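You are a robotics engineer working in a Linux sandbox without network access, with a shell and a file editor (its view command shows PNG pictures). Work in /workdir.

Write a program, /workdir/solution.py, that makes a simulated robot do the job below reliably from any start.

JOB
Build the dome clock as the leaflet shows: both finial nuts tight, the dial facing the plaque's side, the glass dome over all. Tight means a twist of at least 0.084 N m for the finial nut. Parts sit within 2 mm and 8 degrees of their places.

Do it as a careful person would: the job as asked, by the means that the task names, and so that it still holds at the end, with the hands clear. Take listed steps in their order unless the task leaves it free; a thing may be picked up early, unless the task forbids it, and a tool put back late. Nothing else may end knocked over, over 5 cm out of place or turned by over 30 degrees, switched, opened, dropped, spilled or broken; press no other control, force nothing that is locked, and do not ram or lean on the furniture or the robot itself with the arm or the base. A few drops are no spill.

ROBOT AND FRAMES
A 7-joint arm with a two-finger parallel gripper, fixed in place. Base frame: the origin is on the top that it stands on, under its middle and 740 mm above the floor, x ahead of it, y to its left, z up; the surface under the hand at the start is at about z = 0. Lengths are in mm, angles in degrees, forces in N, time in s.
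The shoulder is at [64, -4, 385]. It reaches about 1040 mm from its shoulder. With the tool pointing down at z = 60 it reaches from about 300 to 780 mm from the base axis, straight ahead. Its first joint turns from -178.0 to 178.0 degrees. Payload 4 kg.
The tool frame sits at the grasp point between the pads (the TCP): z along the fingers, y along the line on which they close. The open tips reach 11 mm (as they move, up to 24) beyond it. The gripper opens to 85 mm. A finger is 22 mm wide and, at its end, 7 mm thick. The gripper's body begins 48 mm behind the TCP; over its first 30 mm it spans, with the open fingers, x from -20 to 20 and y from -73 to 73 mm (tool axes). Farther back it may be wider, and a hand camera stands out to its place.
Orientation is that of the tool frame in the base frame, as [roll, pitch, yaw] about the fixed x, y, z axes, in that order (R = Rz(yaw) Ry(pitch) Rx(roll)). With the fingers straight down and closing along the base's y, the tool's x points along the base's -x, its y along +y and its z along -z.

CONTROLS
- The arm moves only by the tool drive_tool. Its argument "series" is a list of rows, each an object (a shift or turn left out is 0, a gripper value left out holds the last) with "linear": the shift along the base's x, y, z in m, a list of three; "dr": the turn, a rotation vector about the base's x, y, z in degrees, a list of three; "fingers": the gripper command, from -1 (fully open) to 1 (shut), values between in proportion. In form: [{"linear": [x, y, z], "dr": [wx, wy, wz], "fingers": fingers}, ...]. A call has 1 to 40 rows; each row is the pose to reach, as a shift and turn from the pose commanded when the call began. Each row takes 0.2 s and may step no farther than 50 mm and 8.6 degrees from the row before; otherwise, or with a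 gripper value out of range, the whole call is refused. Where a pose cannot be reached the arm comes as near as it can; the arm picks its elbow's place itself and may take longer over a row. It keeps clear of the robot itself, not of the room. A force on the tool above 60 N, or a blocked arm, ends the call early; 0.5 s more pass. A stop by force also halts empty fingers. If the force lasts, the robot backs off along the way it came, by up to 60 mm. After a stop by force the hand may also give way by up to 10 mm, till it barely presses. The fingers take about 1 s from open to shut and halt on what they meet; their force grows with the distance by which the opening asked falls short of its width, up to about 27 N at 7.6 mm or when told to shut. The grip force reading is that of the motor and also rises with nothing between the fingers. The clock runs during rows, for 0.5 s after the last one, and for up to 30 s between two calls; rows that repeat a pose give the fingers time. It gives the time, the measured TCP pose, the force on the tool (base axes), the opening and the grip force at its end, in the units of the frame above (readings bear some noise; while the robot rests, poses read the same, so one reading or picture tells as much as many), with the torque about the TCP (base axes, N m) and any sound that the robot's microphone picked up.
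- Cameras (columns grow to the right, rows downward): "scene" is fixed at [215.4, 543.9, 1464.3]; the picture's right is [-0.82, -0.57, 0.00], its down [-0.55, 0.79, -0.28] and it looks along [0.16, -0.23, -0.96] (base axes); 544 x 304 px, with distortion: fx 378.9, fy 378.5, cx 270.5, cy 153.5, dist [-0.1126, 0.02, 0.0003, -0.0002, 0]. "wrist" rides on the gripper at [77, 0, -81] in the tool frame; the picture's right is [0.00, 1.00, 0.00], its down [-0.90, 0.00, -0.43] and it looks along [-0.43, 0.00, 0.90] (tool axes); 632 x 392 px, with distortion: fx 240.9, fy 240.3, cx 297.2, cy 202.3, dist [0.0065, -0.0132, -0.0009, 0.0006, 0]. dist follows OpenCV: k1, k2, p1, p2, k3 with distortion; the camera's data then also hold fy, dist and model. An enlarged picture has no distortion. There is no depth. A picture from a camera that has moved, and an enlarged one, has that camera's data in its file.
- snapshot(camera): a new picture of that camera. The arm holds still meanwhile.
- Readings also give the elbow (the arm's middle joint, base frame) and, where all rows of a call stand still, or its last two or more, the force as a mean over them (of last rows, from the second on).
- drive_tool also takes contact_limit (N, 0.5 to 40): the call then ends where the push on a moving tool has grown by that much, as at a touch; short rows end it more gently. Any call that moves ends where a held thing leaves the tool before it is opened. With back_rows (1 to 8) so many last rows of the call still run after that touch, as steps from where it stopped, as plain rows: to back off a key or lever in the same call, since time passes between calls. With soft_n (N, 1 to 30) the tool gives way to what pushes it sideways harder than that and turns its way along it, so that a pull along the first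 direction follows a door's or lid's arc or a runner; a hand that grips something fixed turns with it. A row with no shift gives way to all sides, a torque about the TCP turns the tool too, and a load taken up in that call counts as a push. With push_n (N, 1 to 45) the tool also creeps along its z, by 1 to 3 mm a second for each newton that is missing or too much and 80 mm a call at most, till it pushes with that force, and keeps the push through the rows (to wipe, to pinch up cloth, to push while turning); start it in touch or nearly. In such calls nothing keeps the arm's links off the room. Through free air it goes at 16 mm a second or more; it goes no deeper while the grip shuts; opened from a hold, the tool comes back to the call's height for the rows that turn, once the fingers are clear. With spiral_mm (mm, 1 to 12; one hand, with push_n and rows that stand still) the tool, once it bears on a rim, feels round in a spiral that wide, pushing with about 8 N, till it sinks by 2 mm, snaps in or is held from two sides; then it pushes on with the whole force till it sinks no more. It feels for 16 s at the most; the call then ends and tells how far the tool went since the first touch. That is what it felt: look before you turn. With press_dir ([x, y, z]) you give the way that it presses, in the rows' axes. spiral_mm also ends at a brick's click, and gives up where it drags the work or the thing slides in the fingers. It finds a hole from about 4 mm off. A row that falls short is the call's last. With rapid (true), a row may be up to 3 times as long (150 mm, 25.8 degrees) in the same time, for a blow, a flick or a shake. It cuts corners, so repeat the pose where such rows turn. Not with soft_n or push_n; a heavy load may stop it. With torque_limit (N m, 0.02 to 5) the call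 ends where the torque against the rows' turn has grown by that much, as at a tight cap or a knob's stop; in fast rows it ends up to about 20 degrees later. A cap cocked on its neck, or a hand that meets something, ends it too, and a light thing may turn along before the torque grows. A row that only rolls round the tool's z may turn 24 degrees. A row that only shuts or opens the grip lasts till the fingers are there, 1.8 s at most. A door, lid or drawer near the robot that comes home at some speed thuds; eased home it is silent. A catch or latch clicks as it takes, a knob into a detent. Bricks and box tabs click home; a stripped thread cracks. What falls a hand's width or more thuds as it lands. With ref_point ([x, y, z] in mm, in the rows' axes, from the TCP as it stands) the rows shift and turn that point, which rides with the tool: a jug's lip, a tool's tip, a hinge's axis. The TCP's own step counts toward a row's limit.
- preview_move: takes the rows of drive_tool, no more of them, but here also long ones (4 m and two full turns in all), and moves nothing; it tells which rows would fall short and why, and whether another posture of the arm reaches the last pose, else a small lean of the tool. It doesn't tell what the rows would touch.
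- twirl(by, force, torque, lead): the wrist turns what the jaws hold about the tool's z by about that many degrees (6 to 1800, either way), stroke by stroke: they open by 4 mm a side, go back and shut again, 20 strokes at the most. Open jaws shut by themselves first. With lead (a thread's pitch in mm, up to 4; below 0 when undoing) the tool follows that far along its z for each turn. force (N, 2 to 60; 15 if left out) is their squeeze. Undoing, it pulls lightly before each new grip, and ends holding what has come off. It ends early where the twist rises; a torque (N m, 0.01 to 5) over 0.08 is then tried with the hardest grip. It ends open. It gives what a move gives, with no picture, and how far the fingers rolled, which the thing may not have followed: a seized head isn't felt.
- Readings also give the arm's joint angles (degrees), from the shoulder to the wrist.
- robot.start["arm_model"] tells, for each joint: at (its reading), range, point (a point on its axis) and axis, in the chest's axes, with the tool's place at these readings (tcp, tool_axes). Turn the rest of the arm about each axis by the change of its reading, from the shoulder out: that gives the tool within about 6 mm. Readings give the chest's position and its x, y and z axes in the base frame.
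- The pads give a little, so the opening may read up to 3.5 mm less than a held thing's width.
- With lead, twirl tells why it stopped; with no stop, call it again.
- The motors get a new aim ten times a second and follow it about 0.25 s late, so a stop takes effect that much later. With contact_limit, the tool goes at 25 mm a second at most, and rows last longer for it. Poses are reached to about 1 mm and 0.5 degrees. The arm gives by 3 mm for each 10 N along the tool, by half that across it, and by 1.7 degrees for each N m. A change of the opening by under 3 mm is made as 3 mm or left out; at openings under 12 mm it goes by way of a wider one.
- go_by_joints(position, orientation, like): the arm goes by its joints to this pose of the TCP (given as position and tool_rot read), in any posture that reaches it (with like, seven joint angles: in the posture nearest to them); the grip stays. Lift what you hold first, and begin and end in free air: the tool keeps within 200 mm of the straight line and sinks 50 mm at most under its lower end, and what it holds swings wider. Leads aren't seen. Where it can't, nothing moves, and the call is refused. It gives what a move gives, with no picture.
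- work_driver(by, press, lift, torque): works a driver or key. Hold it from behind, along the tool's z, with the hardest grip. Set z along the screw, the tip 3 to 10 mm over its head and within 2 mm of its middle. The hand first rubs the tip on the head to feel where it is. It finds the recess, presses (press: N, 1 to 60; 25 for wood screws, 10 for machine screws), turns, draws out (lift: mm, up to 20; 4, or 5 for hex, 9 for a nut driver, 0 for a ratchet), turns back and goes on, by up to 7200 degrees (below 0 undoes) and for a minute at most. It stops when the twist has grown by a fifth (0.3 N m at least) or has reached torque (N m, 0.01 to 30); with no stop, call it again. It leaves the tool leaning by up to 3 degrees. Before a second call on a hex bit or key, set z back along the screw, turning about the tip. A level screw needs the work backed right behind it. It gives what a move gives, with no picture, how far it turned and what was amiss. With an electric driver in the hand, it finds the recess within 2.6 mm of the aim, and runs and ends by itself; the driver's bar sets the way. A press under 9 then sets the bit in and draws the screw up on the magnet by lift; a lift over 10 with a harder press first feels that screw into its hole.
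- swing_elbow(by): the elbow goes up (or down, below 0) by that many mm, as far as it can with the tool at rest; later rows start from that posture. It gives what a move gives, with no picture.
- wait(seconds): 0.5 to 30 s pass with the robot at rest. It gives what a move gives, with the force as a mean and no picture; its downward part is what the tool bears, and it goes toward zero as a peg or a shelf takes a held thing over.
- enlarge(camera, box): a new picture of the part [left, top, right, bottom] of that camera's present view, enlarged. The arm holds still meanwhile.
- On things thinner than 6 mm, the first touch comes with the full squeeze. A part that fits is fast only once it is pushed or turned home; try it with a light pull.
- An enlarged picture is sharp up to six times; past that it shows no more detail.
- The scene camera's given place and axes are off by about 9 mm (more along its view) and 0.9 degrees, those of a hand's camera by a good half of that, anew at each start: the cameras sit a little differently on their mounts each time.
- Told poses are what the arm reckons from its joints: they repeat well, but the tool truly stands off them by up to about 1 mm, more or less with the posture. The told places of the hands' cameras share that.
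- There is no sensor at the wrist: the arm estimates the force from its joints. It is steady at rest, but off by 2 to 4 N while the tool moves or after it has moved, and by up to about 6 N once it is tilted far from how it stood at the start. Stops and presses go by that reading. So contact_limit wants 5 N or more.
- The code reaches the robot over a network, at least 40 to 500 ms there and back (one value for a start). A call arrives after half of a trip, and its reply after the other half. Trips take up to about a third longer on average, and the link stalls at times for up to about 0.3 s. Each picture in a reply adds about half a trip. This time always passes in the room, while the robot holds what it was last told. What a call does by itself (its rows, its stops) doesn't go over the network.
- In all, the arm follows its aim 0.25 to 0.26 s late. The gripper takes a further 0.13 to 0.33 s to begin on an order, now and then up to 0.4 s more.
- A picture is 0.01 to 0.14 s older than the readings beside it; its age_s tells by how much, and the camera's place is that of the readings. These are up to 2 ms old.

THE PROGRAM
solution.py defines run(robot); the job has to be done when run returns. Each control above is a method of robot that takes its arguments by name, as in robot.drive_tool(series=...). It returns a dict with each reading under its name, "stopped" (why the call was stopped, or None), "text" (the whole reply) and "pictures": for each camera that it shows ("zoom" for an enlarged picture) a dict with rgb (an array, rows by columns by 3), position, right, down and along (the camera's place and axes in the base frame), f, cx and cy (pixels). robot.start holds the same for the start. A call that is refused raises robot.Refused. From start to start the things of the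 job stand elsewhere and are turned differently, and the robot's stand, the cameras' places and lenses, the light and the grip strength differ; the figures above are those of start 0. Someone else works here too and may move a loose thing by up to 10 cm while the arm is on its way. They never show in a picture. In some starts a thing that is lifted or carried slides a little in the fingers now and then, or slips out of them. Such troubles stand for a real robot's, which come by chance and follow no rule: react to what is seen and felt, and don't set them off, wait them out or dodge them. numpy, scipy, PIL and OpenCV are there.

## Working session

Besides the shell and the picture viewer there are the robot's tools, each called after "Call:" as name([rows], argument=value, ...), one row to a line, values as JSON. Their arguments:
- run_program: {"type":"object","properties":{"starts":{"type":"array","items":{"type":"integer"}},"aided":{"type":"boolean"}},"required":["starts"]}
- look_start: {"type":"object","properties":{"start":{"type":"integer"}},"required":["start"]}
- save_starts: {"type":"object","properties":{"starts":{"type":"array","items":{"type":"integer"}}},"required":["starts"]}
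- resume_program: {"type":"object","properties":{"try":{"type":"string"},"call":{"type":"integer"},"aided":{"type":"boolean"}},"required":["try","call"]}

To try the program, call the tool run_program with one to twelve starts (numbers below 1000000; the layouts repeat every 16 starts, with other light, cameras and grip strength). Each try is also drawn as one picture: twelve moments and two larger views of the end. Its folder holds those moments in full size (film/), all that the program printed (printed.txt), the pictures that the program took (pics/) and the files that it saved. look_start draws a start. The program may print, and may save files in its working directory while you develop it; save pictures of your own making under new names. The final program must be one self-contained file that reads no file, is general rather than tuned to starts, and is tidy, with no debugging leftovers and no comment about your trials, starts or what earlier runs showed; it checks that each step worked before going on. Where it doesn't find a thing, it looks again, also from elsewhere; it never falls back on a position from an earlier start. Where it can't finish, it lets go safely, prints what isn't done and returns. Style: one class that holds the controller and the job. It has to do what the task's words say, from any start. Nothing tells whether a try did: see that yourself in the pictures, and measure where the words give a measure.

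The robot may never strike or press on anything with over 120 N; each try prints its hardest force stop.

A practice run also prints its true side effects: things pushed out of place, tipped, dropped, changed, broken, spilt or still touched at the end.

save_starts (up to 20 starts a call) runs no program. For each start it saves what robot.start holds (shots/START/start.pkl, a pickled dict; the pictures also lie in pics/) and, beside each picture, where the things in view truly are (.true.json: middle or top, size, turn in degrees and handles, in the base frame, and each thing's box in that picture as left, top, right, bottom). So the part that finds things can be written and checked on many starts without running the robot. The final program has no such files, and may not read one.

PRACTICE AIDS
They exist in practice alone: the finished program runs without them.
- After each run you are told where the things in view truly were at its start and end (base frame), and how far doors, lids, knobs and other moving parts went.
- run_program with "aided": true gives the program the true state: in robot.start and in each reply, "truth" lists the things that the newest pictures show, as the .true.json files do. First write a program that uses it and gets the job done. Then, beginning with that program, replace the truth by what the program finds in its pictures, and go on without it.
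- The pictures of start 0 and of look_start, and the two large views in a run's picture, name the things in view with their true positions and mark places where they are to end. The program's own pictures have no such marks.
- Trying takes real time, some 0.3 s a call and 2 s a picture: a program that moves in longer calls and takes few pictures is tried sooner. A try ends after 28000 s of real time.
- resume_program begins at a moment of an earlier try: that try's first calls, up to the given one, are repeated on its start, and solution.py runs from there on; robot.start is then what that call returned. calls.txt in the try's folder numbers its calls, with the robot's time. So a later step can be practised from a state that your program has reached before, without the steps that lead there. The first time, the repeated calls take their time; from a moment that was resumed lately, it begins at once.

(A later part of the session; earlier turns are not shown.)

```bash
cd /workdir && cat dev/p3.py dev/p4.py
```

```text
# --------------------------------------------------------------------------------------- vision

def project(view, points):
    """The pixels and depths at which a view shows points."""
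    local = (np.asarray(points, float) - view.pose[:3, 3]) @ view.pose[:3, :3]
    depth = np.maximum(local[..., 2], 1e-3)
    return local[..., :2] * (view.f / depth)[..., None] + view.centre, depth


def rays(view, pixels):
    flat = (np.asarray(pixels, float) - view.centre) / view.f
    return np.concatenate([flat, np.ones(flat.shape[:-1] + (1,))], axis=-1) @ view.pose[:3, :3].T


def inside(view, pixels, border=2):
    size = np.array(view.rgb.shape[1::-1])
    return np.all((pixels >= border) & (pixels < size - 1 - border), axis=-1)


def sample(image, pixels):
    """An image's values at an array of pixels with two leading axes."""
    return cv2.remap(image, pixels.astype(np.float32), None, cv2.INTER_LINEAR, borderMode=cv2.BORDER_REPLICATE)


def channels(view, blur):
    """Brightness and two colour differences of a view, smoothed."""
    blur = round(2 * max(blur, 0.5) ** 0.5) ** 2 / 4
    if blur not in view.cache:
        mix = np.array([[0.2, 0.25, 0.15], [0.0, 0.9, -0.9], [0.7, -0.7, 0.0]], np.float32)
        view.cache[blur] = cv2.GaussianBlur(view.rgb.astype(np.float32) @ mix.T, (0, 0), max(blur, 0.7))
    return view.cache[blur]


def outline(shape, T, view, blockers=(), count=200):
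    """Points on those edges of a model that a view can show, with the edges' directions, in the model's frame."""
    eye = carry(inverse(T), view.pose[:3, 3])
    sight = eye - shape.a
    sight /= np.linalg.norm(sight, axis=1, keepdims=True)
    left, right = np.sum(sight * shape.left, axis=1), np.sum(sight * shape.right, axis=1)
    shown = np.nonzero((left * right < 0) | (shape.sharp & (np.minimum(left, right) > 0.05)))[0]
    span = shape.b[shown] - shape.a[shown]
    length = np.linalg.norm(np.cross(span, sight[shown]), axis=1) + 1e-9
    total = np.cumsum(length)
    spacing = total[-1] / count / 12
    marks = (np.arange(12 * count) + 0.5) * spacing
    edge = np.searchsorted(total, marks)
    points = shape.b[shown[edge]] - span[edge] * ((total[edge] - marks) / length[edge])[:, None]
    framed = np.nonzero(inside(view, project(view, carry(T, points))[0], 4))[0]
    stride = max(1, round(len(framed) / count))
    points, edge = points[framed[::stride]], edge[framed[::stride]]
    keep = ~hidden(points, eye, shape, margin=-0.04, owner=shape.owner[shown[edge]])
    world = carry(T, points)
    for other, at, margin in list(blockers) + view.blockers:
        if keep.any():
            keep[keep] = ~hidden(world[keep], view.pose[:3, 3], other, at, margin)
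    along = span[edge][keep]
    return points[keep], along / np.linalg.norm(along, axis=1, keepdims=True), stride * spacing


def edge_geometry(view, T, points, along):
    """Pixels, depths and the unit normals in the picture of edge points."""
    pixels, depth = project(view, carry(T, points))
    tangent = project(view, carry(T, points + 0.05 * along))[0] - pixels
    tangent /= np.linalg.norm(tangent, axis=1, keepdims=True) + 1e-12
    return pixels, depth, tangent[:, ::-1] * [1, -1]


def find_edges(view, pixels, normal, reach):
    """For each pixel the offset along its normal, within about reach pixels, to the likeliest edge, and its strength."""
    step = max(0.7, reach / 5)
    image = channels(view, 0.8 * step)
    offsets = np.arange(-11, 12) * step
    line = pixels[:, None] + normal[:, None] * offsets[:, None]
    tangent = (normal[:, ::-1] * [1, -1] * 1.6 * step)[:, None]
    profile = sum(sample(image, line + k * tangent) for k in (-1, 0, 1)) / 3
    slope = np.linalg.norm(profile[:, 2:] - profile[:, :-2], axis=2) / (profile[:, 1:-1, 0] + 25)
    centre, before, after = slope[:, 1:-1], slope[:, :-2], slope[:, 2:]
    offsets = offsets[2:-2]
    strength = centre ** 2 / (centre ** 2 + 0.07 ** 2) * ((centre >= before) & (centre > after))
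    best = np.argmax(strength * np.sqrt(np.sqrt(centre)) * np.exp(-0.5 * (offsets / reach) ** 2), axis=1)
    rows = np.arange(len(best))
    a, b, c = before[rows, best], centre[rows, best], after[rows, best]
    fraction = np.clip(0.5 * (c - a) / np.maximum(2 * b - a - c, 1e-6), -0.5, 0.5)
    return offsets[best] + fraction * step, strength[rows, best]


def fit(shape, T, views, others=(), reaches=(1.2, 0.7, 0.35, 0.2), slack=(20, 20, 20, 60, 60, 60),
        prior=None, count=200, axes=np.eye(3)):
    """Moves a model until its edges lie on the edges in the views, each of which may be a little out of place.

    slack is how far the pose may plausibly differ from the prior, along and about the three given axes.
    Returns the pose, the share of the model's edges that the views confirm, and the length confirmed.
    """
    prior = T if prior is None else prior
    both = np.kron(np.eye(2), axes)
    stiffness = both / np.square(np.asarray(slack, float)) @ both.T
    firmness = np.eye(3) / (0.25 if len(views) > 1 else 0.001) ** 2
    offsets = np.zeros((len(views), 3))
    for reach in reaches:
        edges = []
        for view, offset in zip(views, offsets):
            points, along, spacing = outline(shape, T, view, others, count)
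            if len(points) >= 6:
                pixels, depth, normal = edge_geometry(view, shift(offset) @ T, points, along)
                grain = depth.mean() / view.f
                away, strength = find_edges(view, pixels, normal, max(reach / grain, 1.0))
                edges.append(Record(view=view, offset=offset, points=points, targets=pixels + normal * away[:, None],
                                    normal=normal, strength=strength, grain=grain, spacing=spacing))
        if not edges:
            return T, 0.0, 0.0
        for narrowing in (1.0, 0.7, 0.5, 0.4):
            middle = carry(T, shape.middle)
            hessian = stiffness.copy()
            gradient = stiffness @ np.r_[carry(prior, shape.middle) - middle, twist(T, prior)]
            for e in edges:
                world = carry(T, e.points)
                pixels, depth = project(e.view, world + e.offset)
                miss = np.sum((e.targets - pixels) * e.normal, axis=1) * depth / e.view.f
                slant = np.sum(e.normal * (pixels - e.view.centre), axis=1) / e.view.f
                push = np.column_stack([e.normal, -slant]) @ e.view.pose[:3, :3].T
                jacobian = np.hstack([push, np.radians(np.cross(world - middle, push))])
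                width = max(reach * narrowing, 0.5 * e.grain)
                weight = e.strength / (1 + (miss / width) ** 2) ** 2 * 40 / count / (0.08 + 0.3 * e.grain) ** 2
                e.hessian = jacobian.T @ (jacobian * weight[:, None])
                e.gradient = jacobian.T @ ((miss + push @ e.offset) * weight)
                e.give = np.linalg.inv(e.hessian[:3, :3] + firmness)
                e.hits = np.sum(e.strength * np.exp(-0.5 * (miss / (0.07 + 0.5 * e.grain)) ** 2))
                hessian += e.hessian - e.hessian[:, :3] @ e.give @ e.hessian[:3]
                gradient += e.gradient - e.hessian[:, :3] @ e.give @ e.gradient[:3]
            step = np.linalg.solve(hessian, gradient)
            T = shift(middle + step[:3]) @ turn(step[3:]) @ shift(-middle) @ T
            for e in edges:
                e.offset[:] = e.give @ (e.gradient - e.hessian @ step)[:3]
    share = sum(e.hits for e in edges) / sum(len(e.points) for e in edges)
    return T, share, sum(e.hits * e.spacing for e in edges) / len(views)



# -------------------------------------------------------------------------------- finding things

CHANCE = 0.12


def camera_pose(shot):
    T = shift(shot["position"])
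    T[:3, :3] = Rotation.from_matrix(np.column_stack([shot["right"], shot["down"], shot["along"]])).as_matrix()
    return T


def grid(x0, x1, y0, y1, step, z=0.0, at=np.eye(4)):
    """Points in rows and columns on a level plane."""
    x, y = np.meshgrid(np.arange(x0, x1, step), np.arange(y0, y1, step))
    return carry(at, np.stack([x, y, np.full(x.shape, z)], axis=-1))


def shades(view):
    """The logarithms of a view's red, green and blue."""
    if "shades" not in view.cache:
        view.cache["shades"] = np.log(cv2.GaussianBlur(view.rgb.astype(np.float32), (0, 0), 0.7) + 10)
    return view.cache["shades"]


def evidence(view, colour, wood):
    """1 where a view has a colour and -1 where it has not, judged against the shades of the boards' wood."""
    if colour not in view.cache:
        r, g, b = cv2.split(shades(view) - wood)
        glare = np.clip(shades(view)[..., 1] - 5.42, 0, 1) * 6
        cues = {"brass": g - b + 0.4 * (g - r) + glare - 0.15, "ivory": np.minimum(b - 0.1, b - r - 0.2),
                "wood": 0.25 + r - g}
        view.cache[colour] = np.clip(cues[colour] / 0.1, -1, 1)
    return view.cache[colour]


def open_sight(view, others=()):
    """The pixels of a view that neither the fingers nor those of some other things that have a margin cover."""
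    mask = np.ones(view.rgb.shape[:2], np.uint8)
    for shape, T, margin in view.blockers + list(others):
        middle, depth = project(view, carry(T, shape.middle))
        for hull in shape.hulls:
            if hull.opaque and margin > 0 and (depth < 2 * shape.radius or inside(view, middle, -2 * shape.radius * view.f / depth)):
                pixels, depths = project(view, carry(T, hull.corners))
                if depths.max() > 5:
                    polygon = cv2.convexHull(np.clip(pixels, -20000, 20000).round().astype(np.int32))
                    cv2.fillConvexPoly(mask, polygon, 0)
                    cv2.polylines(mask, [polygon], True, 0, int(2 * margin * view.f / max(depths.mean(), 60)) + 2)
    return mask


def flatten(view, image, points, mask):
    """The values of an image of a view at a grid of points, and where a mask lets the view show these points."""
    pixels, depth = project(view, points)
    shown = inside(view, pixels) & (depth > 30)
    pixels = np.clip(pixels, -10, 10000)
    return sample(image, pixels), shown & (sample(mask, pixels) > 0)


def consensus(views, colour, wood, points, others=()):
    """How well the views agree that each point of a grid has a colour, from -1 to 1."""
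    total, weights = np.zeros((2, *points.shape[:2]), np.float32)
    for view in views:
        value, shown = flatten(view, evidence(view, colour, wood), points, open_sight(view, others))
        total += value * shown
        weights += shown
    return (total - 0.5) / (weights + 0.5)


def find_mat(views):
    """The pose of the green work mat, with x along it and y away from the robot, and the shades of the wooden boards on it."""
    points = grid(-300, 1100, -700, 1000, 5.0)
    layers = [flatten(view, cv2.GaussianBlur(shades(view), (0, 0), 1.2), points, open_sight(view)) for view in views]
    green = np.max([np.where(shown, np.minimum(s[..., 1] - s[..., 0], 2 * (s[..., 1] - s[..., 2]) + 0.25), -1)
                    for s, shown in layers], axis=0)
    mask = (green > np.sort(green, axis=None)[-1000] - 0.12).astype(np.uint8)
    mask = cv2.morphologyEx(mask, cv2.MORPH_OPEN, np.ones((4, 4), np.uint8))
    if not mask.any():
        raise Trouble("the work mat is not in sight")
    centre, size, direction = cv2.minAreaRect(points[mask > 0][:, :2].astype(np.float32))
    mat = shift(*centre, 0) @ turn(Z, direction + 90 * (size[0] < size[1]))
    mat = mat @ turn(Z, 180 * (mat[:3, 1] @ mat[:3, 3] < 0))
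    boards = (mask == 0) & np.all(np.abs(carry(inverse(mat), points)) < [300, 110, 1], axis=-1)
    return mat, np.median(np.concatenate([s[shown & boards] for s, shown in layers[1:]]), axis=0)


def on_level(poses, sights, height=0.0):
    """Where sight lines, each given in its own camera's frame, meet a level plane."""
    lines = np.einsum("nij,nj->ni", poses[:, :3, :3], sights)
    return poses[:, :2, 3] + lines[:, :2] * ((height - poses[:, 2, 3]) / lines[:, 2])[:, None]


def landmarks(views):
    """Spots that two views from different places both show, as the told poses and the sight lines of both."""
    sift = cv2.SIFT_create(1000, contrastThreshold=0.01, enable_precise_upscale=True)
    marks, pairs = [], []
    for view in views:
        points, looks = sift.detectAndCompute(cv2.cvtColor(view.rgb, cv2.COLOR_RGB2GRAY), open_sight(view))
        if len(points) > 20:
            sights = rays(view, [point.pt for point in points]) @ view.pose[:3, :3]
            poses = np.tile(view.told, (len(points), 1, 1))
            marks.append(Record(looks=looks, sights=sights, poses=poses, places=on_level(poses, sights)))
    for a, b in combinations(marks, 2):
        near = (cdist(a.places, b.places) < 35).astype(np.uint8)
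        if np.abs(a.poses[0] - b.poses[0]).max() > 5 and near.sum() > 500:
            choices = [m for m in cv2.BFMatcher().knnMatch(a.looks, b.looks, 2, near) if len(m) == 2]
            sure = [(m.queryIdx, m.trainIdx) for m, rival in choices if m.distance < min(0.7 * rival.distance, 250)]
            if len(sure) > 5:
                i, j = np.transpose(sure)
                pairs.append((a.poses[i], a.sights[i], b.poses[j], b.sights[j]))
    if not pairs:
        raise Trouble("the hand camera could not be calibrated")
    return [np.concatenate(column) for column in zip(*pairs)]


def calibrate(views):
    """Finds how the hand camera really sits, from the grain of the table and the boards seen from several places.

    Returns the correction of the camera's told pose and the places at which the table was recognised.
    """
    poses, sights, other_poses, other_sights = landmarks(views)

    def gaps(error, height):
        correction = shift(error[:3]) @ turn(error[3:])
        return on_level(poses @ correction, sights, height) - on_level(other_poses @ correction, other_sights, height)

    def settle(error, widths, heights):
        for width in widths:
            misses = np.linalg.norm([gaps(error, height) for height in heights], axis=2)
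            height, weight = np.take(heights, misses.argmin(axis=0)), 1 / (1 + (misses.min(axis=0) / width) ** 2)
            miss, *others = ((gaps(error + e, height) * weight[:, None]).ravel() for e in 0.01 * np.eye(7, 6, -1))
            error = error - np.linalg.lstsq(np.transpose(others - miss) / 0.01, miss)[0]
        return np.sum(weight ** 2), error

    rough = settle(np.zeros(6), np.geomspace(12, 0.8, 12), [0.0])[1]
    up = np.r_[poses[0, 2, :3], 0, 0, 0]
    error = max((settle(rough + up * rise, np.geomspace(1.5, 0.5, 8), [0.0, BOARD_TOP]) for rise in (0, 4.5, 9)),
                key=lambda result: result[0])[1]
    correction = shift(error[:3]) @ turn(error[3:])
    return correction, on_level(poses @ correction, sights)[np.linalg.norm(gaps(error, 0.0), axis=1) < 0.6]


def best_views(views, place, others=(), most=7):
    """The sharpest views that show a place, each from another side."""
    chosen = []
    for view in sorted(views, key=lambda view: project(view, place)[1] / view.f):
        eye = view.pose[:3, 3]
        if (inside(view, project(view, place)[0], 8) and all(angle(eye - place, v.pose[:3, 3] - place) > 6 for v in chosen)
                and not any(hidden(place[None], eye, shape, T)[0] for shape, T, _ in view.blockers + list(others))):
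            chosen.append(view)
    return chosen[:most]


def patches(scores, points, distance, band, headings):
    """The likeliest poses, best first, of a patch in a map. distance tells how far outside of it a point lies."""
    step = np.linalg.norm(points[0, 1] - points[0, 0])
    along = bearing(points[0, 1] - points[0, 0])
    reach = 230 // step * step
    matches = []
    for yaw in headings:
        around = grid(-reach, reach + 1, -reach, reach + 1, step, at=turn(Z, -yaw))
        outside = distance(around[..., 0], around[..., 1])
        stencil = np.select([outside < -band, outside < 0, outside < band], [0.1, 1, -1]).astype(np.float32)
        matches.append(cv2.filter2D(scores, -1, stencil, borderType=cv2.BORDER_CONSTANT))
    match, poses = np.max(matches, axis=0), []
    for _ in range(3):
        best = np.unravel_index(match.argmax(), match.shape)
        poses.append(shift(points[best] * [1, 1, 0]) @ turn(Z, along + headings[np.argmax([m[best] for m in matches])]))
        match[np.linalg.norm(points - points[best], axis=-1) < 30] = -np.inf
    return poses


def attitudes(kind, tilt, spin):
    """A kind of thing at a tilt in all headings, with its middle over the origin and its lowest point level with it."""
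    for yaw in np.arange(0, 360 if tilt % 180 else max(kind.period, 1), 24 if kind.shape.radius < 20 else 12):
        T = turn(Z, yaw) @ turn(Y, tilt) @ turn(Z, spin)
        yield shift(-carry(T, kind.shape.middle) * [1, 1, 0] - Z * carry(T, kind.shape.corners)[:, 2].min()) @ T


def silhouettes(kind, spot, views, masks, wood):
    """The poses near a spot on its support in which a kind of thing would explain most of its colour, with that area."""
    size, step, height = 96, kind.shape.radius / 22, spot[2] + 7
    points = grid(*np.array([-size, size - 1] * 2) * step / 2, step, 7, shift(spot))
    maps = scipy.fft.rfft2([np.multiply(*flatten(view, evidence(view, kind.colour, wood), points, mask))
                            for view, mask in zip(views, masks)])
    moves = np.stack(np.meshgrid(*[np.fft.fftfreq(size, 1 / size) * step] * 2), axis=-1)
    too_far = np.linalg.norm(moves, axis=-1) > 6 + 0.55 * kind.shape.radius

    def match(T):
        stencils = np.zeros((len(views), size, size), np.float32)
        hulls = [(carry(T, hull.corners), kind.paint.get(i, 1)) for i, hull in enumerate(kind.shape.hulls)]
        for stencil, view in zip(stencils, views):
            eye = view.pose[:3, 3]
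            for corners, paint in sorted(hulls, key=lambda hull: -np.linalg.norm(hull[0].mean(axis=0) - eye)):
                flat = eye + (corners - eye) * ((height - eye[2]) / (corners[:, 2:] - eye[2]))
                polygon = cv2.convexHull(((flat - points[0, 0])[:, :2] * 8 / step).astype(np.int32))
                cv2.fillConvexPoly(stencil, polygon, paint, shift=3)
        areas = scipy.fft.irfft2(np.sum(maps * scipy.fft.rfft2(stencils).conj(), axis=0)) * step ** 2 / len(views)
        best = np.unravel_index(np.where(too_far, -np.inf, areas).argmax(), areas.shape)
        return areas[best], shift(*moves[best], 0) @ T

    found = []
    for rest in kind.rests:
        matches = [match(shift(spot) @ T) for T in attitudes(kind, *rest)]
        areas = np.array([area for area, _ in matches])
        peaks = np.nonzero((areas >= np.roll(areas, 1)) & (areas >= np.roll(areas, -1)))[0]
        found += [matches[i] for i in peaks[np.argsort(-areas[peaks])[:2]]]
    return found


def recognise(kinds, spots, views, others, wood):
    """Which of some kinds of thing is near one of the spots, as (kind, pose, share of its edges seen), or None."""
    masks = [open_sight(view, others) for view in views]
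    guesses = [(area, kind, T) for kind in kinds for spot in spots
               for area, T in silhouettes(kind, spot, views, masks, wood)]
    most = max(area for area, _, _ in guesses)
    dice = np.random.default_rng(0)

    def judge(kind, T):
        slack = (6, 6, 0.2, 0.1, 0.1, 20) if abs(T[2, 2]) > 0.9998 else (6, 6, 3, 20, 20, 20)
        T, share, length = fit(kind.shape, T, views, others, np.geomspace(1 + kind.shape.radius / 12, 0.3, 5), slack, count=120)
        return Record(merit=length * (1 - CHANCE / max(share, 0.01)), kind=kind, pose=T, share=share)

    def varied(result, change):
        middle = shift(result.kind.shape.hulls[0].middle)
        return max(result, judge(result.kind, result.pose @ middle @ change @ inverse(middle)), key=lambda r: r.merit)

    results = [judge(kind, T) for area, kind, T in guesses if area > max(0.7 * most, 30)]
    for _ in range(6 if results else 0):
        results = sorted(results, key=lambda r: -r.merit)[:6]
        for axis in (X, Y, Z):
            results[0] = varied(results[0], turn(axis, 180))
        if results[0].share > 0.55:
            break
        results = [varied(r, shift(dice.normal(0, r.kind.shape.radius / 20, 3)) @ turn(dice.normal(0, 7, 3))) for r in results]
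    return max(results, key=lambda r: r.merit, default=None)
```

```bash
cd /workdir && cat dev/p4b.py; sed -n 1,230p dev/p5.py
```

```text
def find_hole(ball, views, others):
    """The likeliest direction of a ball's hole, and how plainly the views show its rims there."""
    count = 4000
    tilt = np.arccos(np.linspace(-0.999, 0.9, count))
    axes = Rotation.from_euler("yz", np.column_stack([tilt, 2.39996 * np.arange(count)])).as_matrix().transpose(0, 2, 1)
    around = np.array([heading(degrees) for degrees in range(0, 360, 18)])
    rims = np.concatenate([radius * around - depth * Z for radius, depth in ((4, 7.5), (2.9, 7.5), (2.1, 6.7))]) @ axes
    along = np.tile(np.cross(Z, around), (3, 1)) @ axes
    scores = np.zeros(count)
    for view in views:
        middle = carry(fit(BALL.shape, ball, [view], others, (1, 0.5, 0.25), (1, 1, 1, 0.1, 0.1, 0.1))[0], 7.5 * Z)
        eye = unit(view.pose[:3, 3] - middle)
        pixels, depth, normal = (values.reshape(count, 60, -1) for values in
                                 edge_geometry(view, shift(middle), rims.reshape(-1, 3), along.reshape(-1, 3)))
        scale = view.f / depth.mean()
        smooth = channels(view, 0.35 * scale)
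        detail = (channels(view, 0.1 * scale) - smooth) / (smooth[..., :1] + 25)
        step = np.linalg.norm(np.subtract(*(sample(detail, pixels + s * 0.16 * scale * normal) for s in SIDES)), axis=-1)
        facing = (-axes[:, 2] @ eye > 0.15)[:, None] | ((rims @ eye > 0) & (np.arange(60) < 20))
        length = np.linalg.norm(np.cross(along, eye), axis=-1) * facing * (np.linalg.norm(np.cross(rims, eye), axis=-1) < 8)
        scores += np.sum(length * (step ** 2 / (step ** 2 + 0.05 ** 2) - 0.3), axis=1)
    return -axes[scores.argmax(), 2], scores.max()


# -------------------------------------------------------------------------------------- gripping

LEANS = np.arange(-40, 70, 2)


@lru_cache(None)
def grips(kind):
    """The ways to hold a kind of thing: its pose in the hand, its width there, and how poor a grip that is."""
    ways = []
    for (height, across, width, depths), pitch, offset in product(kind.holds, range(-150, 151, 5), (0, 3.5, -3.5, 7, -7)):
        for depth, skew in product(depths, (0, 18, -18) if kind is NUT else (0,)):
            hold = (shift(offset, 0, fingertip(width) - depth) @ turn(Y, 180 + pitch) @ turn(X, skew)
                    @ turn(Z, 90 - across) @ shift(-Z * height))
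            x, y, z = carry(hold, kind.shape.cloud).T
            askew = 0.17 * abs(skew)
            if not np.any((abs(x) < 12) & (abs(y) > (width + askew) / 2 + 1.5) & (z < fingertip(width) + 1)):
                cost = 0.2 * offset ** 2 + 12 * (depths[0] / depth - 1) + 0.1 * abs(pitch) + 3 * abs(skew)
                ways.append(Record(hold=hold, width=width + askew, pitch=pitch, cost=cost))
    return ways


def lowest(shape, T):
    return (shape.corners @ T[2, :3]).min() + T[2, 3]


@lru_cache(None)
def undersides(width):
    """For each lean of the tool, which way is up in the hand, and how far the hand reaches down as it lets go."""
    tools = [pointing(0, lean) for lean in LEANS]
    return np.array([T[2, :3] for T in tools]), np.array([lowest(hand(round(width)), T) for T in tools])


def releases(kind, grip):
    """For each lean of the tool, how badly a held thing would stand if set down so, and the TCP's height for that."""
    ups, hand_bottom = undersides(grip.width)
    bottom = (carry(grip.hold, kind.shape.corners) @ ups.T).min(axis=0)
    tilt = np.degrees(np.arccos(np.clip(ups @ grip.hold[:3, 2], -1, 1)))
    drop = np.maximum(bottom - hand_bottom + 1.3, 0.5)
    cost = np.where(tilt <= kind.settles, 30 * tilt / kind.settles, 100 + np.abs(tilt - 80) / 2)
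    return cost + 4 * drop ** 2 + 0.1 * np.abs(LEANS), drop - bottom


# ------------------------------------------------------------------------------------ the worker

SEEN = 0.22
EMPTY = 1.0
MARGIN = 12.0
LOOSE_TOP = 72.0
SIGHT = unit([-0.57, 0, 0.82])
TORQUE, PITCH = 0.13, 0.8
DOME_ENTRY = 6.1
LEVEL = (30, 30, 0.05, 0.02, 0.02, 15)


class Trouble(Exception):
    """A step did not go as planned."""


class Thing:
    """Something on the table. Its seat is its pose on the clock's base, once it has been put there."""

    def __init__(self, kind, pose):
        self.kind, self.pose, self.seat = kind, pose, None
        self.staged = False


class Clockmaker:
    """Controls the arm and builds the clock."""

    def __init__(self, robot):
        self.robot = robot
        self.held = self.grip = None
        self.read(robot.start)
        self.lenses = robot.start["pictures"]
        self.lens = self.lenses["wrist"]
        self.mount = inverse(self.tool) @ camera_pose(self.lens)
        self.mounts = []
        self.correction = self.mat = np.eye(4)
        self.table, self.wall = np.array([-np.inf, np.inf]), np.inf
        self.things = [Thing(STAND, np.eye(4))]
        self.floor = 0.0
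        self.trail = {}
        self.faults = []
        self.dice = np.random.default_rng(1)

    # ------------------------------------------------------------------------------- moving

    def read(self, reply, aim=None):
        """Takes in a reply. The aim is the pose that the arm is now told to hold, if it got there."""
        self.tool = shift(reply["position"])
        self.tool[:3, :3] = Rotation.from_euler("xyz", reply["tool_rot"], degrees=True).as_matrix()
        self.gap = reply["finger_gap"]
        self.joints = np.array(reply["joint angles"], float)
        self.force = np.array(reply["contact_force"], float)
        stopped = reply.get("stopped")
        if aim is not None and not stopped and np.linalg.norm(aim[:3, 3] - self.tool[:3, 3]) > 5:
            stopped = "it fell short"
        self.aim = self.tool if stopped or aim is None else aim
        thing = self.held
        if thing and (stopped or self.gap > EMPTY):
            thing.pose = self.tool @ self.grip.hold
        if thing and self.gap <= EMPTY:
            self.held = self.grip = None
            self.lose(thing)
            raise Trouble(f"the {thing.kind.name} slipped out of the fingers")
        return stopped

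    def glide(self, goal, step=25.0, **options):
        """Moves the tool along a straight line. Returns why it was stopped, if it was."""
        way, rotation = goal[:3, 3] - self.aim[:3, 3], twist(self.aim, goal)
        count = min(38, int(max(np.linalg.norm(way) / step, np.linalg.norm(rotation) / 6)) + 1)
        shares = np.minimum(np.arange(1, count + 3) / count, 1)
        rows = [{"linear": (way * s / 1000).tolist(), "dr": (rotation * s).tolist()} for s in shares]
        return self.read(self.robot.drive_tool(series=rows, **options), goal)

    def rise(self, height, step=25.0):
        self.check(self.glide(shift(Z * height) @ self.aim, step))

    def withdraw(self):
        """Rises until the fingers can open and shut freely."""
        cloud = self.obstacles()
        for height in range(0, 240, 15):
            if all(self.clear(shift(Z * height) @ self.aim, gap, cloud, grip=self.grip) for gap in (10, 50, 85)):
                break
        if height:
            self.glide(shift(Z * height) @ self.aim)

    def open_to(self, gap):
        if abs(gap - self.gap) > 1.5:
            self.read(self.robot.drive_tool(series=[{"fingers": float(np.clip(1 - gap / 42.5, -1, 1))}]), self.aim)

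    def obstacles(self, but=()):
        """Points on everything that the hand has to keep clear of."""
        return np.concatenate([carry(thing.pose, thing.kind.shape.cloud) for thing in self.things
                               if thing is not self.held and thing not in but])

    def over_table(self, points, margin):
        """Which points lie over the known part of the table, grown by a margin, and short of the wall behind it."""
        local = carry(inverse(self.mat), points)[..., :2]
        return np.all((local > self.table[0] - margin) & (local < self.table[1] + margin), axis=-1) & (local[..., 1] < self.wall)

    def clear(self, tool, gap, cloud, margin=MARGIN, below=MARGIN, grip=None):
        """Whether the hand, and the held thing if its grip is given, can come straight down to a pose."""
        for shape, T in [(hand(round(gap)), tool)] + ([(self.held.kind.shape, tool @ grip.hold)] if grip else []):
            corners = carry(T, shape.corners)
            if np.any(corners[:, 2] - below < np.maximum(self.floor, self.support(corners, 2))):
                return False
            near_arm = (np.linalg.norm((corners - SHOULDER)[:, :2], axis=1) < 85) & (corners[:, 2] > 90)
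            if near_arm.any() or not self.over_table(corners, 100).all():
                return False
            if touches(shape, T, cloud, margin, below):
                return False
        return True

    def stand_off(self, T, cloud):
        """Where to rise from a pose or to come down to it: at the pose itself or, close to the robot, farther out."""
        out = (T[:3, 3] - SHOULDER) * [1, 1, 0]
        for _ in range(int(190 - np.linalg.norm(out)) // 10 if T[2, 3] < 150 else 0):
            farther = shift(10 * unit(out) + 4 * Z) @ T
            if not self.clear(farther, self.gap, cloud, 1, 1, self.grip):
                break
            T = farther
        return T

    def route(self, goal):
        """The lowest clear way to a pose: the poses to glide to first, the joint angles and poses to pass, and the last glides."""
        cloud = self.obstacles()
        ends = [self.stand_off(T, cloud) for T in (self.aim, goal)]
        low = min(T[2, 3] for T in ends)
        for level in [low, *np.arange(low // 25 * 25 + 25, 520, 25)]:
            start, end = (shift(Z * max(0.0, level - T[2, 3])) @ T for T in ends)
            before = [T for T, previous in ((ends[0], self.aim), (start, ends[0])) if not np.allclose(T, previous)]
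            first = nudged(self.joints, start) if before else self.joints
            last = posture(end, first)[0]
            if last is None:
                continue
            error = start[:3, 3] - limbs(first)[2][:3, 3]
            count = int(np.abs(last - first).max() / 4 + np.linalg.norm(end[:3, 3] - start[:3, 3]) / 15) + 2
            way = []
            for share in np.linspace(0, 1, count):
                joints = first + share * (last - first)
                elbow, wrist, tool = limbs(joints)
                tool = shift((1 - share) * error) @ tool
                if not (self.clear(tool, self.gap, cloud, grip=self.grip) and passes(elbow, wrist, cloud)):
                    break
                way.append((joints, tool))
            else:
                pieces = int(np.abs(last - first).max() / 70) + 1
                after = [goal] if ends[1] is goal else [ends[1], goal]
                return before, [way[round(k * (count - 1) / pieces)] for k in range(1, pieces + 1)], after
        raise Trouble("there is no clear way for the arm")

    def travel(self, goal):
        """Goes up, across and down to a pose, clear of everything that is known."""
        before, way, after = self.route(goal)
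        for _ in range(3):
            if before:
                for T in before:
                    self.check(self.glide(shift(Z) @ T))
                before, way, after = self.route(goal)
        for joints, tool in way:
            orientation = Rotation.from_matrix(tool[:3, :3]).as_euler("xyz", degrees=True)
            try:
                reply = self.robot.go_by_joints(position=tool[:3, 3].tolist(), orientation=orientation.tolist(),
                                                like=joints.tolist())
            except self.robot.Refused as refusal:
                raise Trouble(f"the arm refused a move: {refusal}")
            self.check(self.read(reply, tool))
        for T in after:
            self.check(self.glide(T))

    def reach(self, goal):
        """Travels to a pose if there is a clear way to it, and tells whether there was."""
        try:
            self.route(goal)
        except Trouble:
            return False
        self.travel(goal)
        return True

    def check(self, stopped):
        if stopped:
            raise Trouble(f"a move was stopped: {stopped}")

    # ------------------------------------------------------------------------------ looking

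    def picture(self, box=None, camera="wrist"):
        """An undistorted view of a box of a camera's picture, or of all of it."""
        height, width = self.lenses[camera]["rgb"].shape[:2]
        box = [0, 0, width, height] if box is None else [int(v) for v in box]
        shot = self.robot.enlarge(camera=camera, box=box)["pictures"]["zoom"]
        told = camera_pose(shot)
        on_hand = camera == "wrist"
        if on_hand:
            self.mounts.append(inverse(self.tool) @ told)
            self.tool = told @ inverse(self.mount)
        return Record(rgb=np.asarray(shot["rgb"]), told=told, pose=told @ self.correction if on_hand else told,
                      f=shot["f"], centre=np.array([shot["cx"], shot["cy"]]), cache={},
                      blockers=[(hand(round(self.gap), False), self.tool, 0.8)] if on_hand else [])

    def close_up(self, place, size):
        """An enlarged view of what lies within some distance of a place."""
        lens = Record(pose=self.tool @ self.mount @ self.correction, f=self.lens["f"],
                      centre=np.array([self.lens["cx"], self.lens["cy"]]))
        pixel, depth = project(lens, place)
        whole = np.array(self.lens["rgb"].shape[1::-1])
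        half = whole * np.clip(size * lens.f / depth / whole[1], 1 / 12, 1 / 2)
        pixel = np.clip(pixel, half, whole - half)
        return self.picture(np.r_[pixel - half, pixel + half])

    def look(self, place, size, count, slant, distance, but=(), seen=()):
        """Enlarged views of a place from several sides, if possible at a slant from the vertical and at a distance."""
        cloud, others = self.obstacles(), self.others(*but)
        target = place + size / 3 * np.array([[0, 0, 0], X, -X, Y, -Y])
        options = []
        for towards, lean, farther in product(range(0, 360, 15), range(-40, 61, 10), (1, 1.25, 1.6)):
            T = pointing(towards, lean)
            sight = T[:3, :3] @ SIGHT
            T = placed(T, place - farther * distance * sight - T[:3, :3] @ self.mount[:3, 3])
            cost = abs(angle(sight, -Z) - slant) + 30 * (farther - 1) + 0.2 * max(lean, 0)
            if cost < 60:
                joints, awkward = posture(T, self.joints)
                options += [(cost + 0.3 * awkward, T, sight, joints)] * (joints is not None)
        views, apart = [], 1.6 * slant * np.sin(np.pi / max(count, 3))
        while options and len(views) < count:
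            sights = [place - view.pose[:3, 3] for view in [*seen, *views]]
            options.sort(key=lambda o: -o[0] - 0.03 * np.abs(o[3] - self.joints).sum()
                         - sum(max(0.0, apart - angle(o[2], sight)) for sight in sights))
            while options:
                _, T, _, _ = options.pop()
```

```bash
cd /workdir && sed -n 231,420p dev/p5.py
```

```text
                eye = carry(T, self.mount[:3, 3])
                if (self.clear(T, self.gap, cloud, grip=self.grip)
                        and not any(hidden(target, eye, shape, at).sum() > 1 for shape, at, _ in others) and self.reach(T)):
                    views.append(self.close_up(place, size))
                    break
        return views

    def overlook(self, place, towards, height=340):
        """Takes the hand high over a place, or as near to that as it comes with ease."""
        out = (np.asarray(place) - SHOULDER) * [1, 1, 0]
        place = SHOULDER * [1, 1, 0] + unit(out) * np.clip(np.linalg.norm(out), 310, 620) + Z * height
        poses = [pointing(towards + extra, 0, place) for extra in (0, 15, -15, 30, -30)]
        self.travel(min(poses, key=lambda T: posture(T, self.joints)[1] + angle(T[:3, 0], heading(towards)) / 2))

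    def survey(self):
        """Pictures of the whole work place from above everything on it."""
        stations = [(x, -50 * s, 90 * s) for s in SIDES for x in (-260, 0, 260)] + [(-100, 0, 0), (100, 0, 180)]
        stations = [(carry(self.mat, [x, y, 0]), bearing(self.mat[:3, 0]) + towards) for x, y, towards in stations]
        stations.sort(key=lambda station: wrap(station[1] - bearing(station[0] - SHOULDER)))
        views, aside = [], self.dice.uniform(-25, 25, 3) * [1, 1, 0]
        self.floor = 280.0
        for place, towards in stations:
            self.overlook(place + aside, towards)
            views += [self.picture(box) for box in self.tiles()]
        self.floor = 0.0
        return views

    def get_bearings(self):
        """Finds the work mat, surveys the table and calibrates the hand camera. Returns the views of the survey."""
        self.floor = 280.0
        self.open_to(85)
        wide = [self.picture(camera="scene"), self.picture()]
        self.rise(360 - self.aim[2, 3])
        centre = find_mat(wide)[0][:3, 3]
        for extra in (120, 0, -120):
            self.overlook(centre, bearing(centre - SHOULDER) + extra, 360)
            wide.append(self.picture())
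        self.mat, self.wood = find_mat(wide)
        views = wide[2:] + self.survey()
        mount = np.mean(self.mounts[:4] + self.mounts[4::4], axis=0)
        self.mount = frame(mount[:3, 0], mount[:3, 2], mount[:3, 3])
        self.correction, spots = calibrate(views)
        self.table = np.percentile((spots - self.mat[:2, 3]) @ self.mat[:2, :2], [0.3, 99.7], axis=0)
        for view in views:
            view.pose = view.told @ self.correction
        return views

    def tiles(self):
        """The whole picture of the hand camera, and three boxes that show its clear part twice as large."""
        height, width = self.lens["rgb"].shape[:2]
        corners = [(0, 0.08 * height), (0.45 * width, 0.08 * height), (0.22 * width, 0.4 * height)]
        return [None] + [(x, y, x + width / 2, y + height / 2) for x, y in corners]

    # ------------------------------------------------------------------------ knowing the place

    def others(self, *but):
        """The known things that may hide something, as models, poses and margins."""
        return [(thing.kind.shape, thing.pose, -0.5 if thing.kind in BOARDS else 1.0) for thing in self.things
                if thing is not self.held and thing not in but]

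    def support(self, points, margin=0.0):
        """The height of what things would lie on at some points: the table or a board."""
        height = np.zeros(np.shape(points)[:-1])
        for thing in self.things:
            if thing.kind in BOARDS:
                local = np.abs(carry(inverse(thing.pose), points)[..., :2])
                height[np.all(local < thing.kind.shape.hulls[0].high[:2] + margin, axis=-1)] = BOARD_TOP
        return height

    def the(self, kind):
        """The one thing of a kind."""
        for thing in self.things:
            if thing.kind is kind:
                return thing
        raise Trouble(f"the {kind.name} has not been found")

    def clock(self):
        """The base and the parts that are seated on it."""
        return [thing for thing in self.things if thing.seat is not None]

    def missing(self):
        """The kinds of the parts whose places aren't known, one for each part."""
        kinds = [BASE] + [kind for kind, _ in STEPS]
        for thing in self.things:
            if thing.kind in kinds:
                kinds.remove(thing.kind)
        return kinds

    def standing(self, kind, T, views):
        """The pose of a thing that stands level near pose T, and the share of its edges that the views confirm."""
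        views = best_views(views, carry(T, kind.shape.middle), self.others())
        return fit(kind.shape, T, views, self.others(), (6, 3, 1.5, 0.8), LEVEL, count=300)[:2]

    def find_boards(self, views):
        """Finds the two boards, and the parts that stand in their holders."""
        points = grid(-420, 421, -138, 139, 3.0, BOARD_TOP, self.mat)
        scores = consensus(views, "wood", self.wood, points, self.others())
        for board in BOARDS:
            a, b = board.shape.hulls[0].high[:2]
            options = []
            for T in patches(scores, points, lambda x, y: np.maximum(abs(x) - a, abs(y) - b), 10, range(-90, 90, 4)):
                for spin in (0, 180):
                    pose, share = self.standing(board, T @ turn(Z, spin), views)
                    parts = [(part, *self.standing(part, pose @ at, views)) for owner, part, at in HOLDERS if owner is board]
                    options.append((share + np.mean([part[2] for part in parts]), pose, parts))
            _, pose, parts = max(options, key=lambda option: option[0])
            self.things += [Thing(board, pose)] + [Thing(part, T) for part, T, share in parts if share > SEEN]
            scores[self.support(points) > 0] = -1

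    def find_leaflet(self, views):
        points = grid(-520, 520, -480, 480, 3.0, 0, self.mat)
        scores = consensus(views, "ivory", self.wood, points, self.others())
        guesses = patches(scores, points, lambda x, y: np.maximum(abs(x) - 212, np.where(y < 20, -y, 99)), 20,
                          range(-40, 41, 2))
        pose, _ = max((self.standing(LEAFLET, T, views) for T in guesses), key=lambda option: option[1])
        self.things.append(Thing(LEAFLET, pose))
        self.wall = carry(inverse(self.mat) @ pose, LEAFLET.shape.corners)[:, 1].max()

    def find_dome(self, views, points):
        """Looks for the dome by its knob."""
        points = points + Z * DOME.holds[0][0]
        scores = consensus(views, "brass", self.wood, points, self.others())
        options = [self.standing(DOME, T, views) for T in patches(scores, points, lambda x, y: np.hypot(x, y) - 11, 10, [0])]
        pose, share = max(options, key=lambda option: option[1])
        if share > SEEN:
            self.things.append(Thing(DOME, pose))

    def find_base(self, views, points):
        """Looks for the clock's base by its brass plate and its plaque."""
        points = points + Z * PLATE_TOP
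        scores = consensus(views, "brass", self.wood, points, self.others())
        for T in patches(scores, points, lambda x, y: np.hypot(x, y) - 48, 12, [0]):
            T = self.standing(BASE, T, views)[0]
            ring = np.array([[T[:3, 3] + 63 * heading(degrees) + 8 * Z for degrees in range(360)]])
            plaque = ndimage.uniform_filter1d(consensus(views, "brass", self.wood, ring)[0], 33, mode="wrap").argmax()
            pose, share = self.standing(BASE, shift(T[:3, 3]) @ turn(Z, plaque + 90), views)
            if share > SEEN:
                self.things.append(Thing(BASE, pose))
                self.things[-1].seat = np.eye(4)
                return

    def blobs(self, views, points, colour):
        """Where the views agree on a colour that no known thing explains, as middles and areas, largest first."""
        scores = consensus(views, colour, self.wood, points + (7 + self.support(points))[..., None] * Z, self.others())
        scores[~self.over_table(points, 15)] = -1
        labels, count = ndimage.label(ndimage.gaussian_filter(scores, 0.8) > -0.3)
        cell = np.linalg.norm(points[0, 1] - points[0, 0]) ** 2
        found = [(points[labels == label].mean(axis=0), np.sum(labels == label) * cell) for label in range(1, count + 1)
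                 if scores[labels == label].max() > 0]
        return sorted((blob for blob in found if blob[1] > 45), key=lambda blob: -blob[1])

    def identify(self, spot, kinds, size):
        """Looks closely at a spot and notes which of some kinds of thing is there."""
        views = self.look(spot + (0.4 * size + self.support(spot)) * Z, size, 3, 40, 215)
        spots = [spot + Z * height for height in {float(self.support(spot, 12 * s)) for s in SIDES}]
        found = len(views) > 1 and recognise(kinds, spots, views, self.others(), self.wood)
        if found and found.share > SEEN:
            if found.kind in (BALL, PLINTH, COLUMN) and found.pose[2, 2] < 0:
                found.pose = found.pose @ shift(2 * found.kind.shape.middle) @ OVER
            self.things.append(Thing(found.kind, found.pose))
            return self.things[-1]

    def scan(self, views, points):
        """Looks for the missing parts wherever the views show something new, within a grid of points on the table."""
        if BASE in self.missing():
            self.find_base(views, points)
        if DOME in self.missing():
            self.find_dome(views, points)
        empty = [np.full(3, np.inf)]
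        self.floor = LOOSE_TOP
        for colour in ["brass"] * 3 + ["ivory"]:
            if any(kind.colour == colour for kind in self.missing()):
                for spot, area in self.blobs(views, points, colour)[:20]:
                    kinds = [kind for kind in dict.fromkeys(self.missing()) if kind not in (BASE, DOME)
                             and kind.colour == colour and (kind is COLUMN or 0.33 * kind.shape.radius ** 2 < area)]
                    size = 8 + 1.3 * max((kind.shape.radius for kind in kinds), default=0)
                    if kinds and cdist([spot], empty).min() > 5 and not self.identify(spot, kinds, size):
                        empty.append(spot)
        self.floor = 0.0

    def take_stock(self):
        """Finds everything on the table, with further surveys if something is missing."""
        views, points = self.get_bearings(), grid(-620, 620, -480, 480, 2.5, 0, self.mat)
        self.find_leaflet(views)
        self.find_base(views, points)
        self.find_boards(views)
        self.scan(views, points)
        for _ in range(2):
            if self.missing():
                self.scan(self.survey(), points)
```

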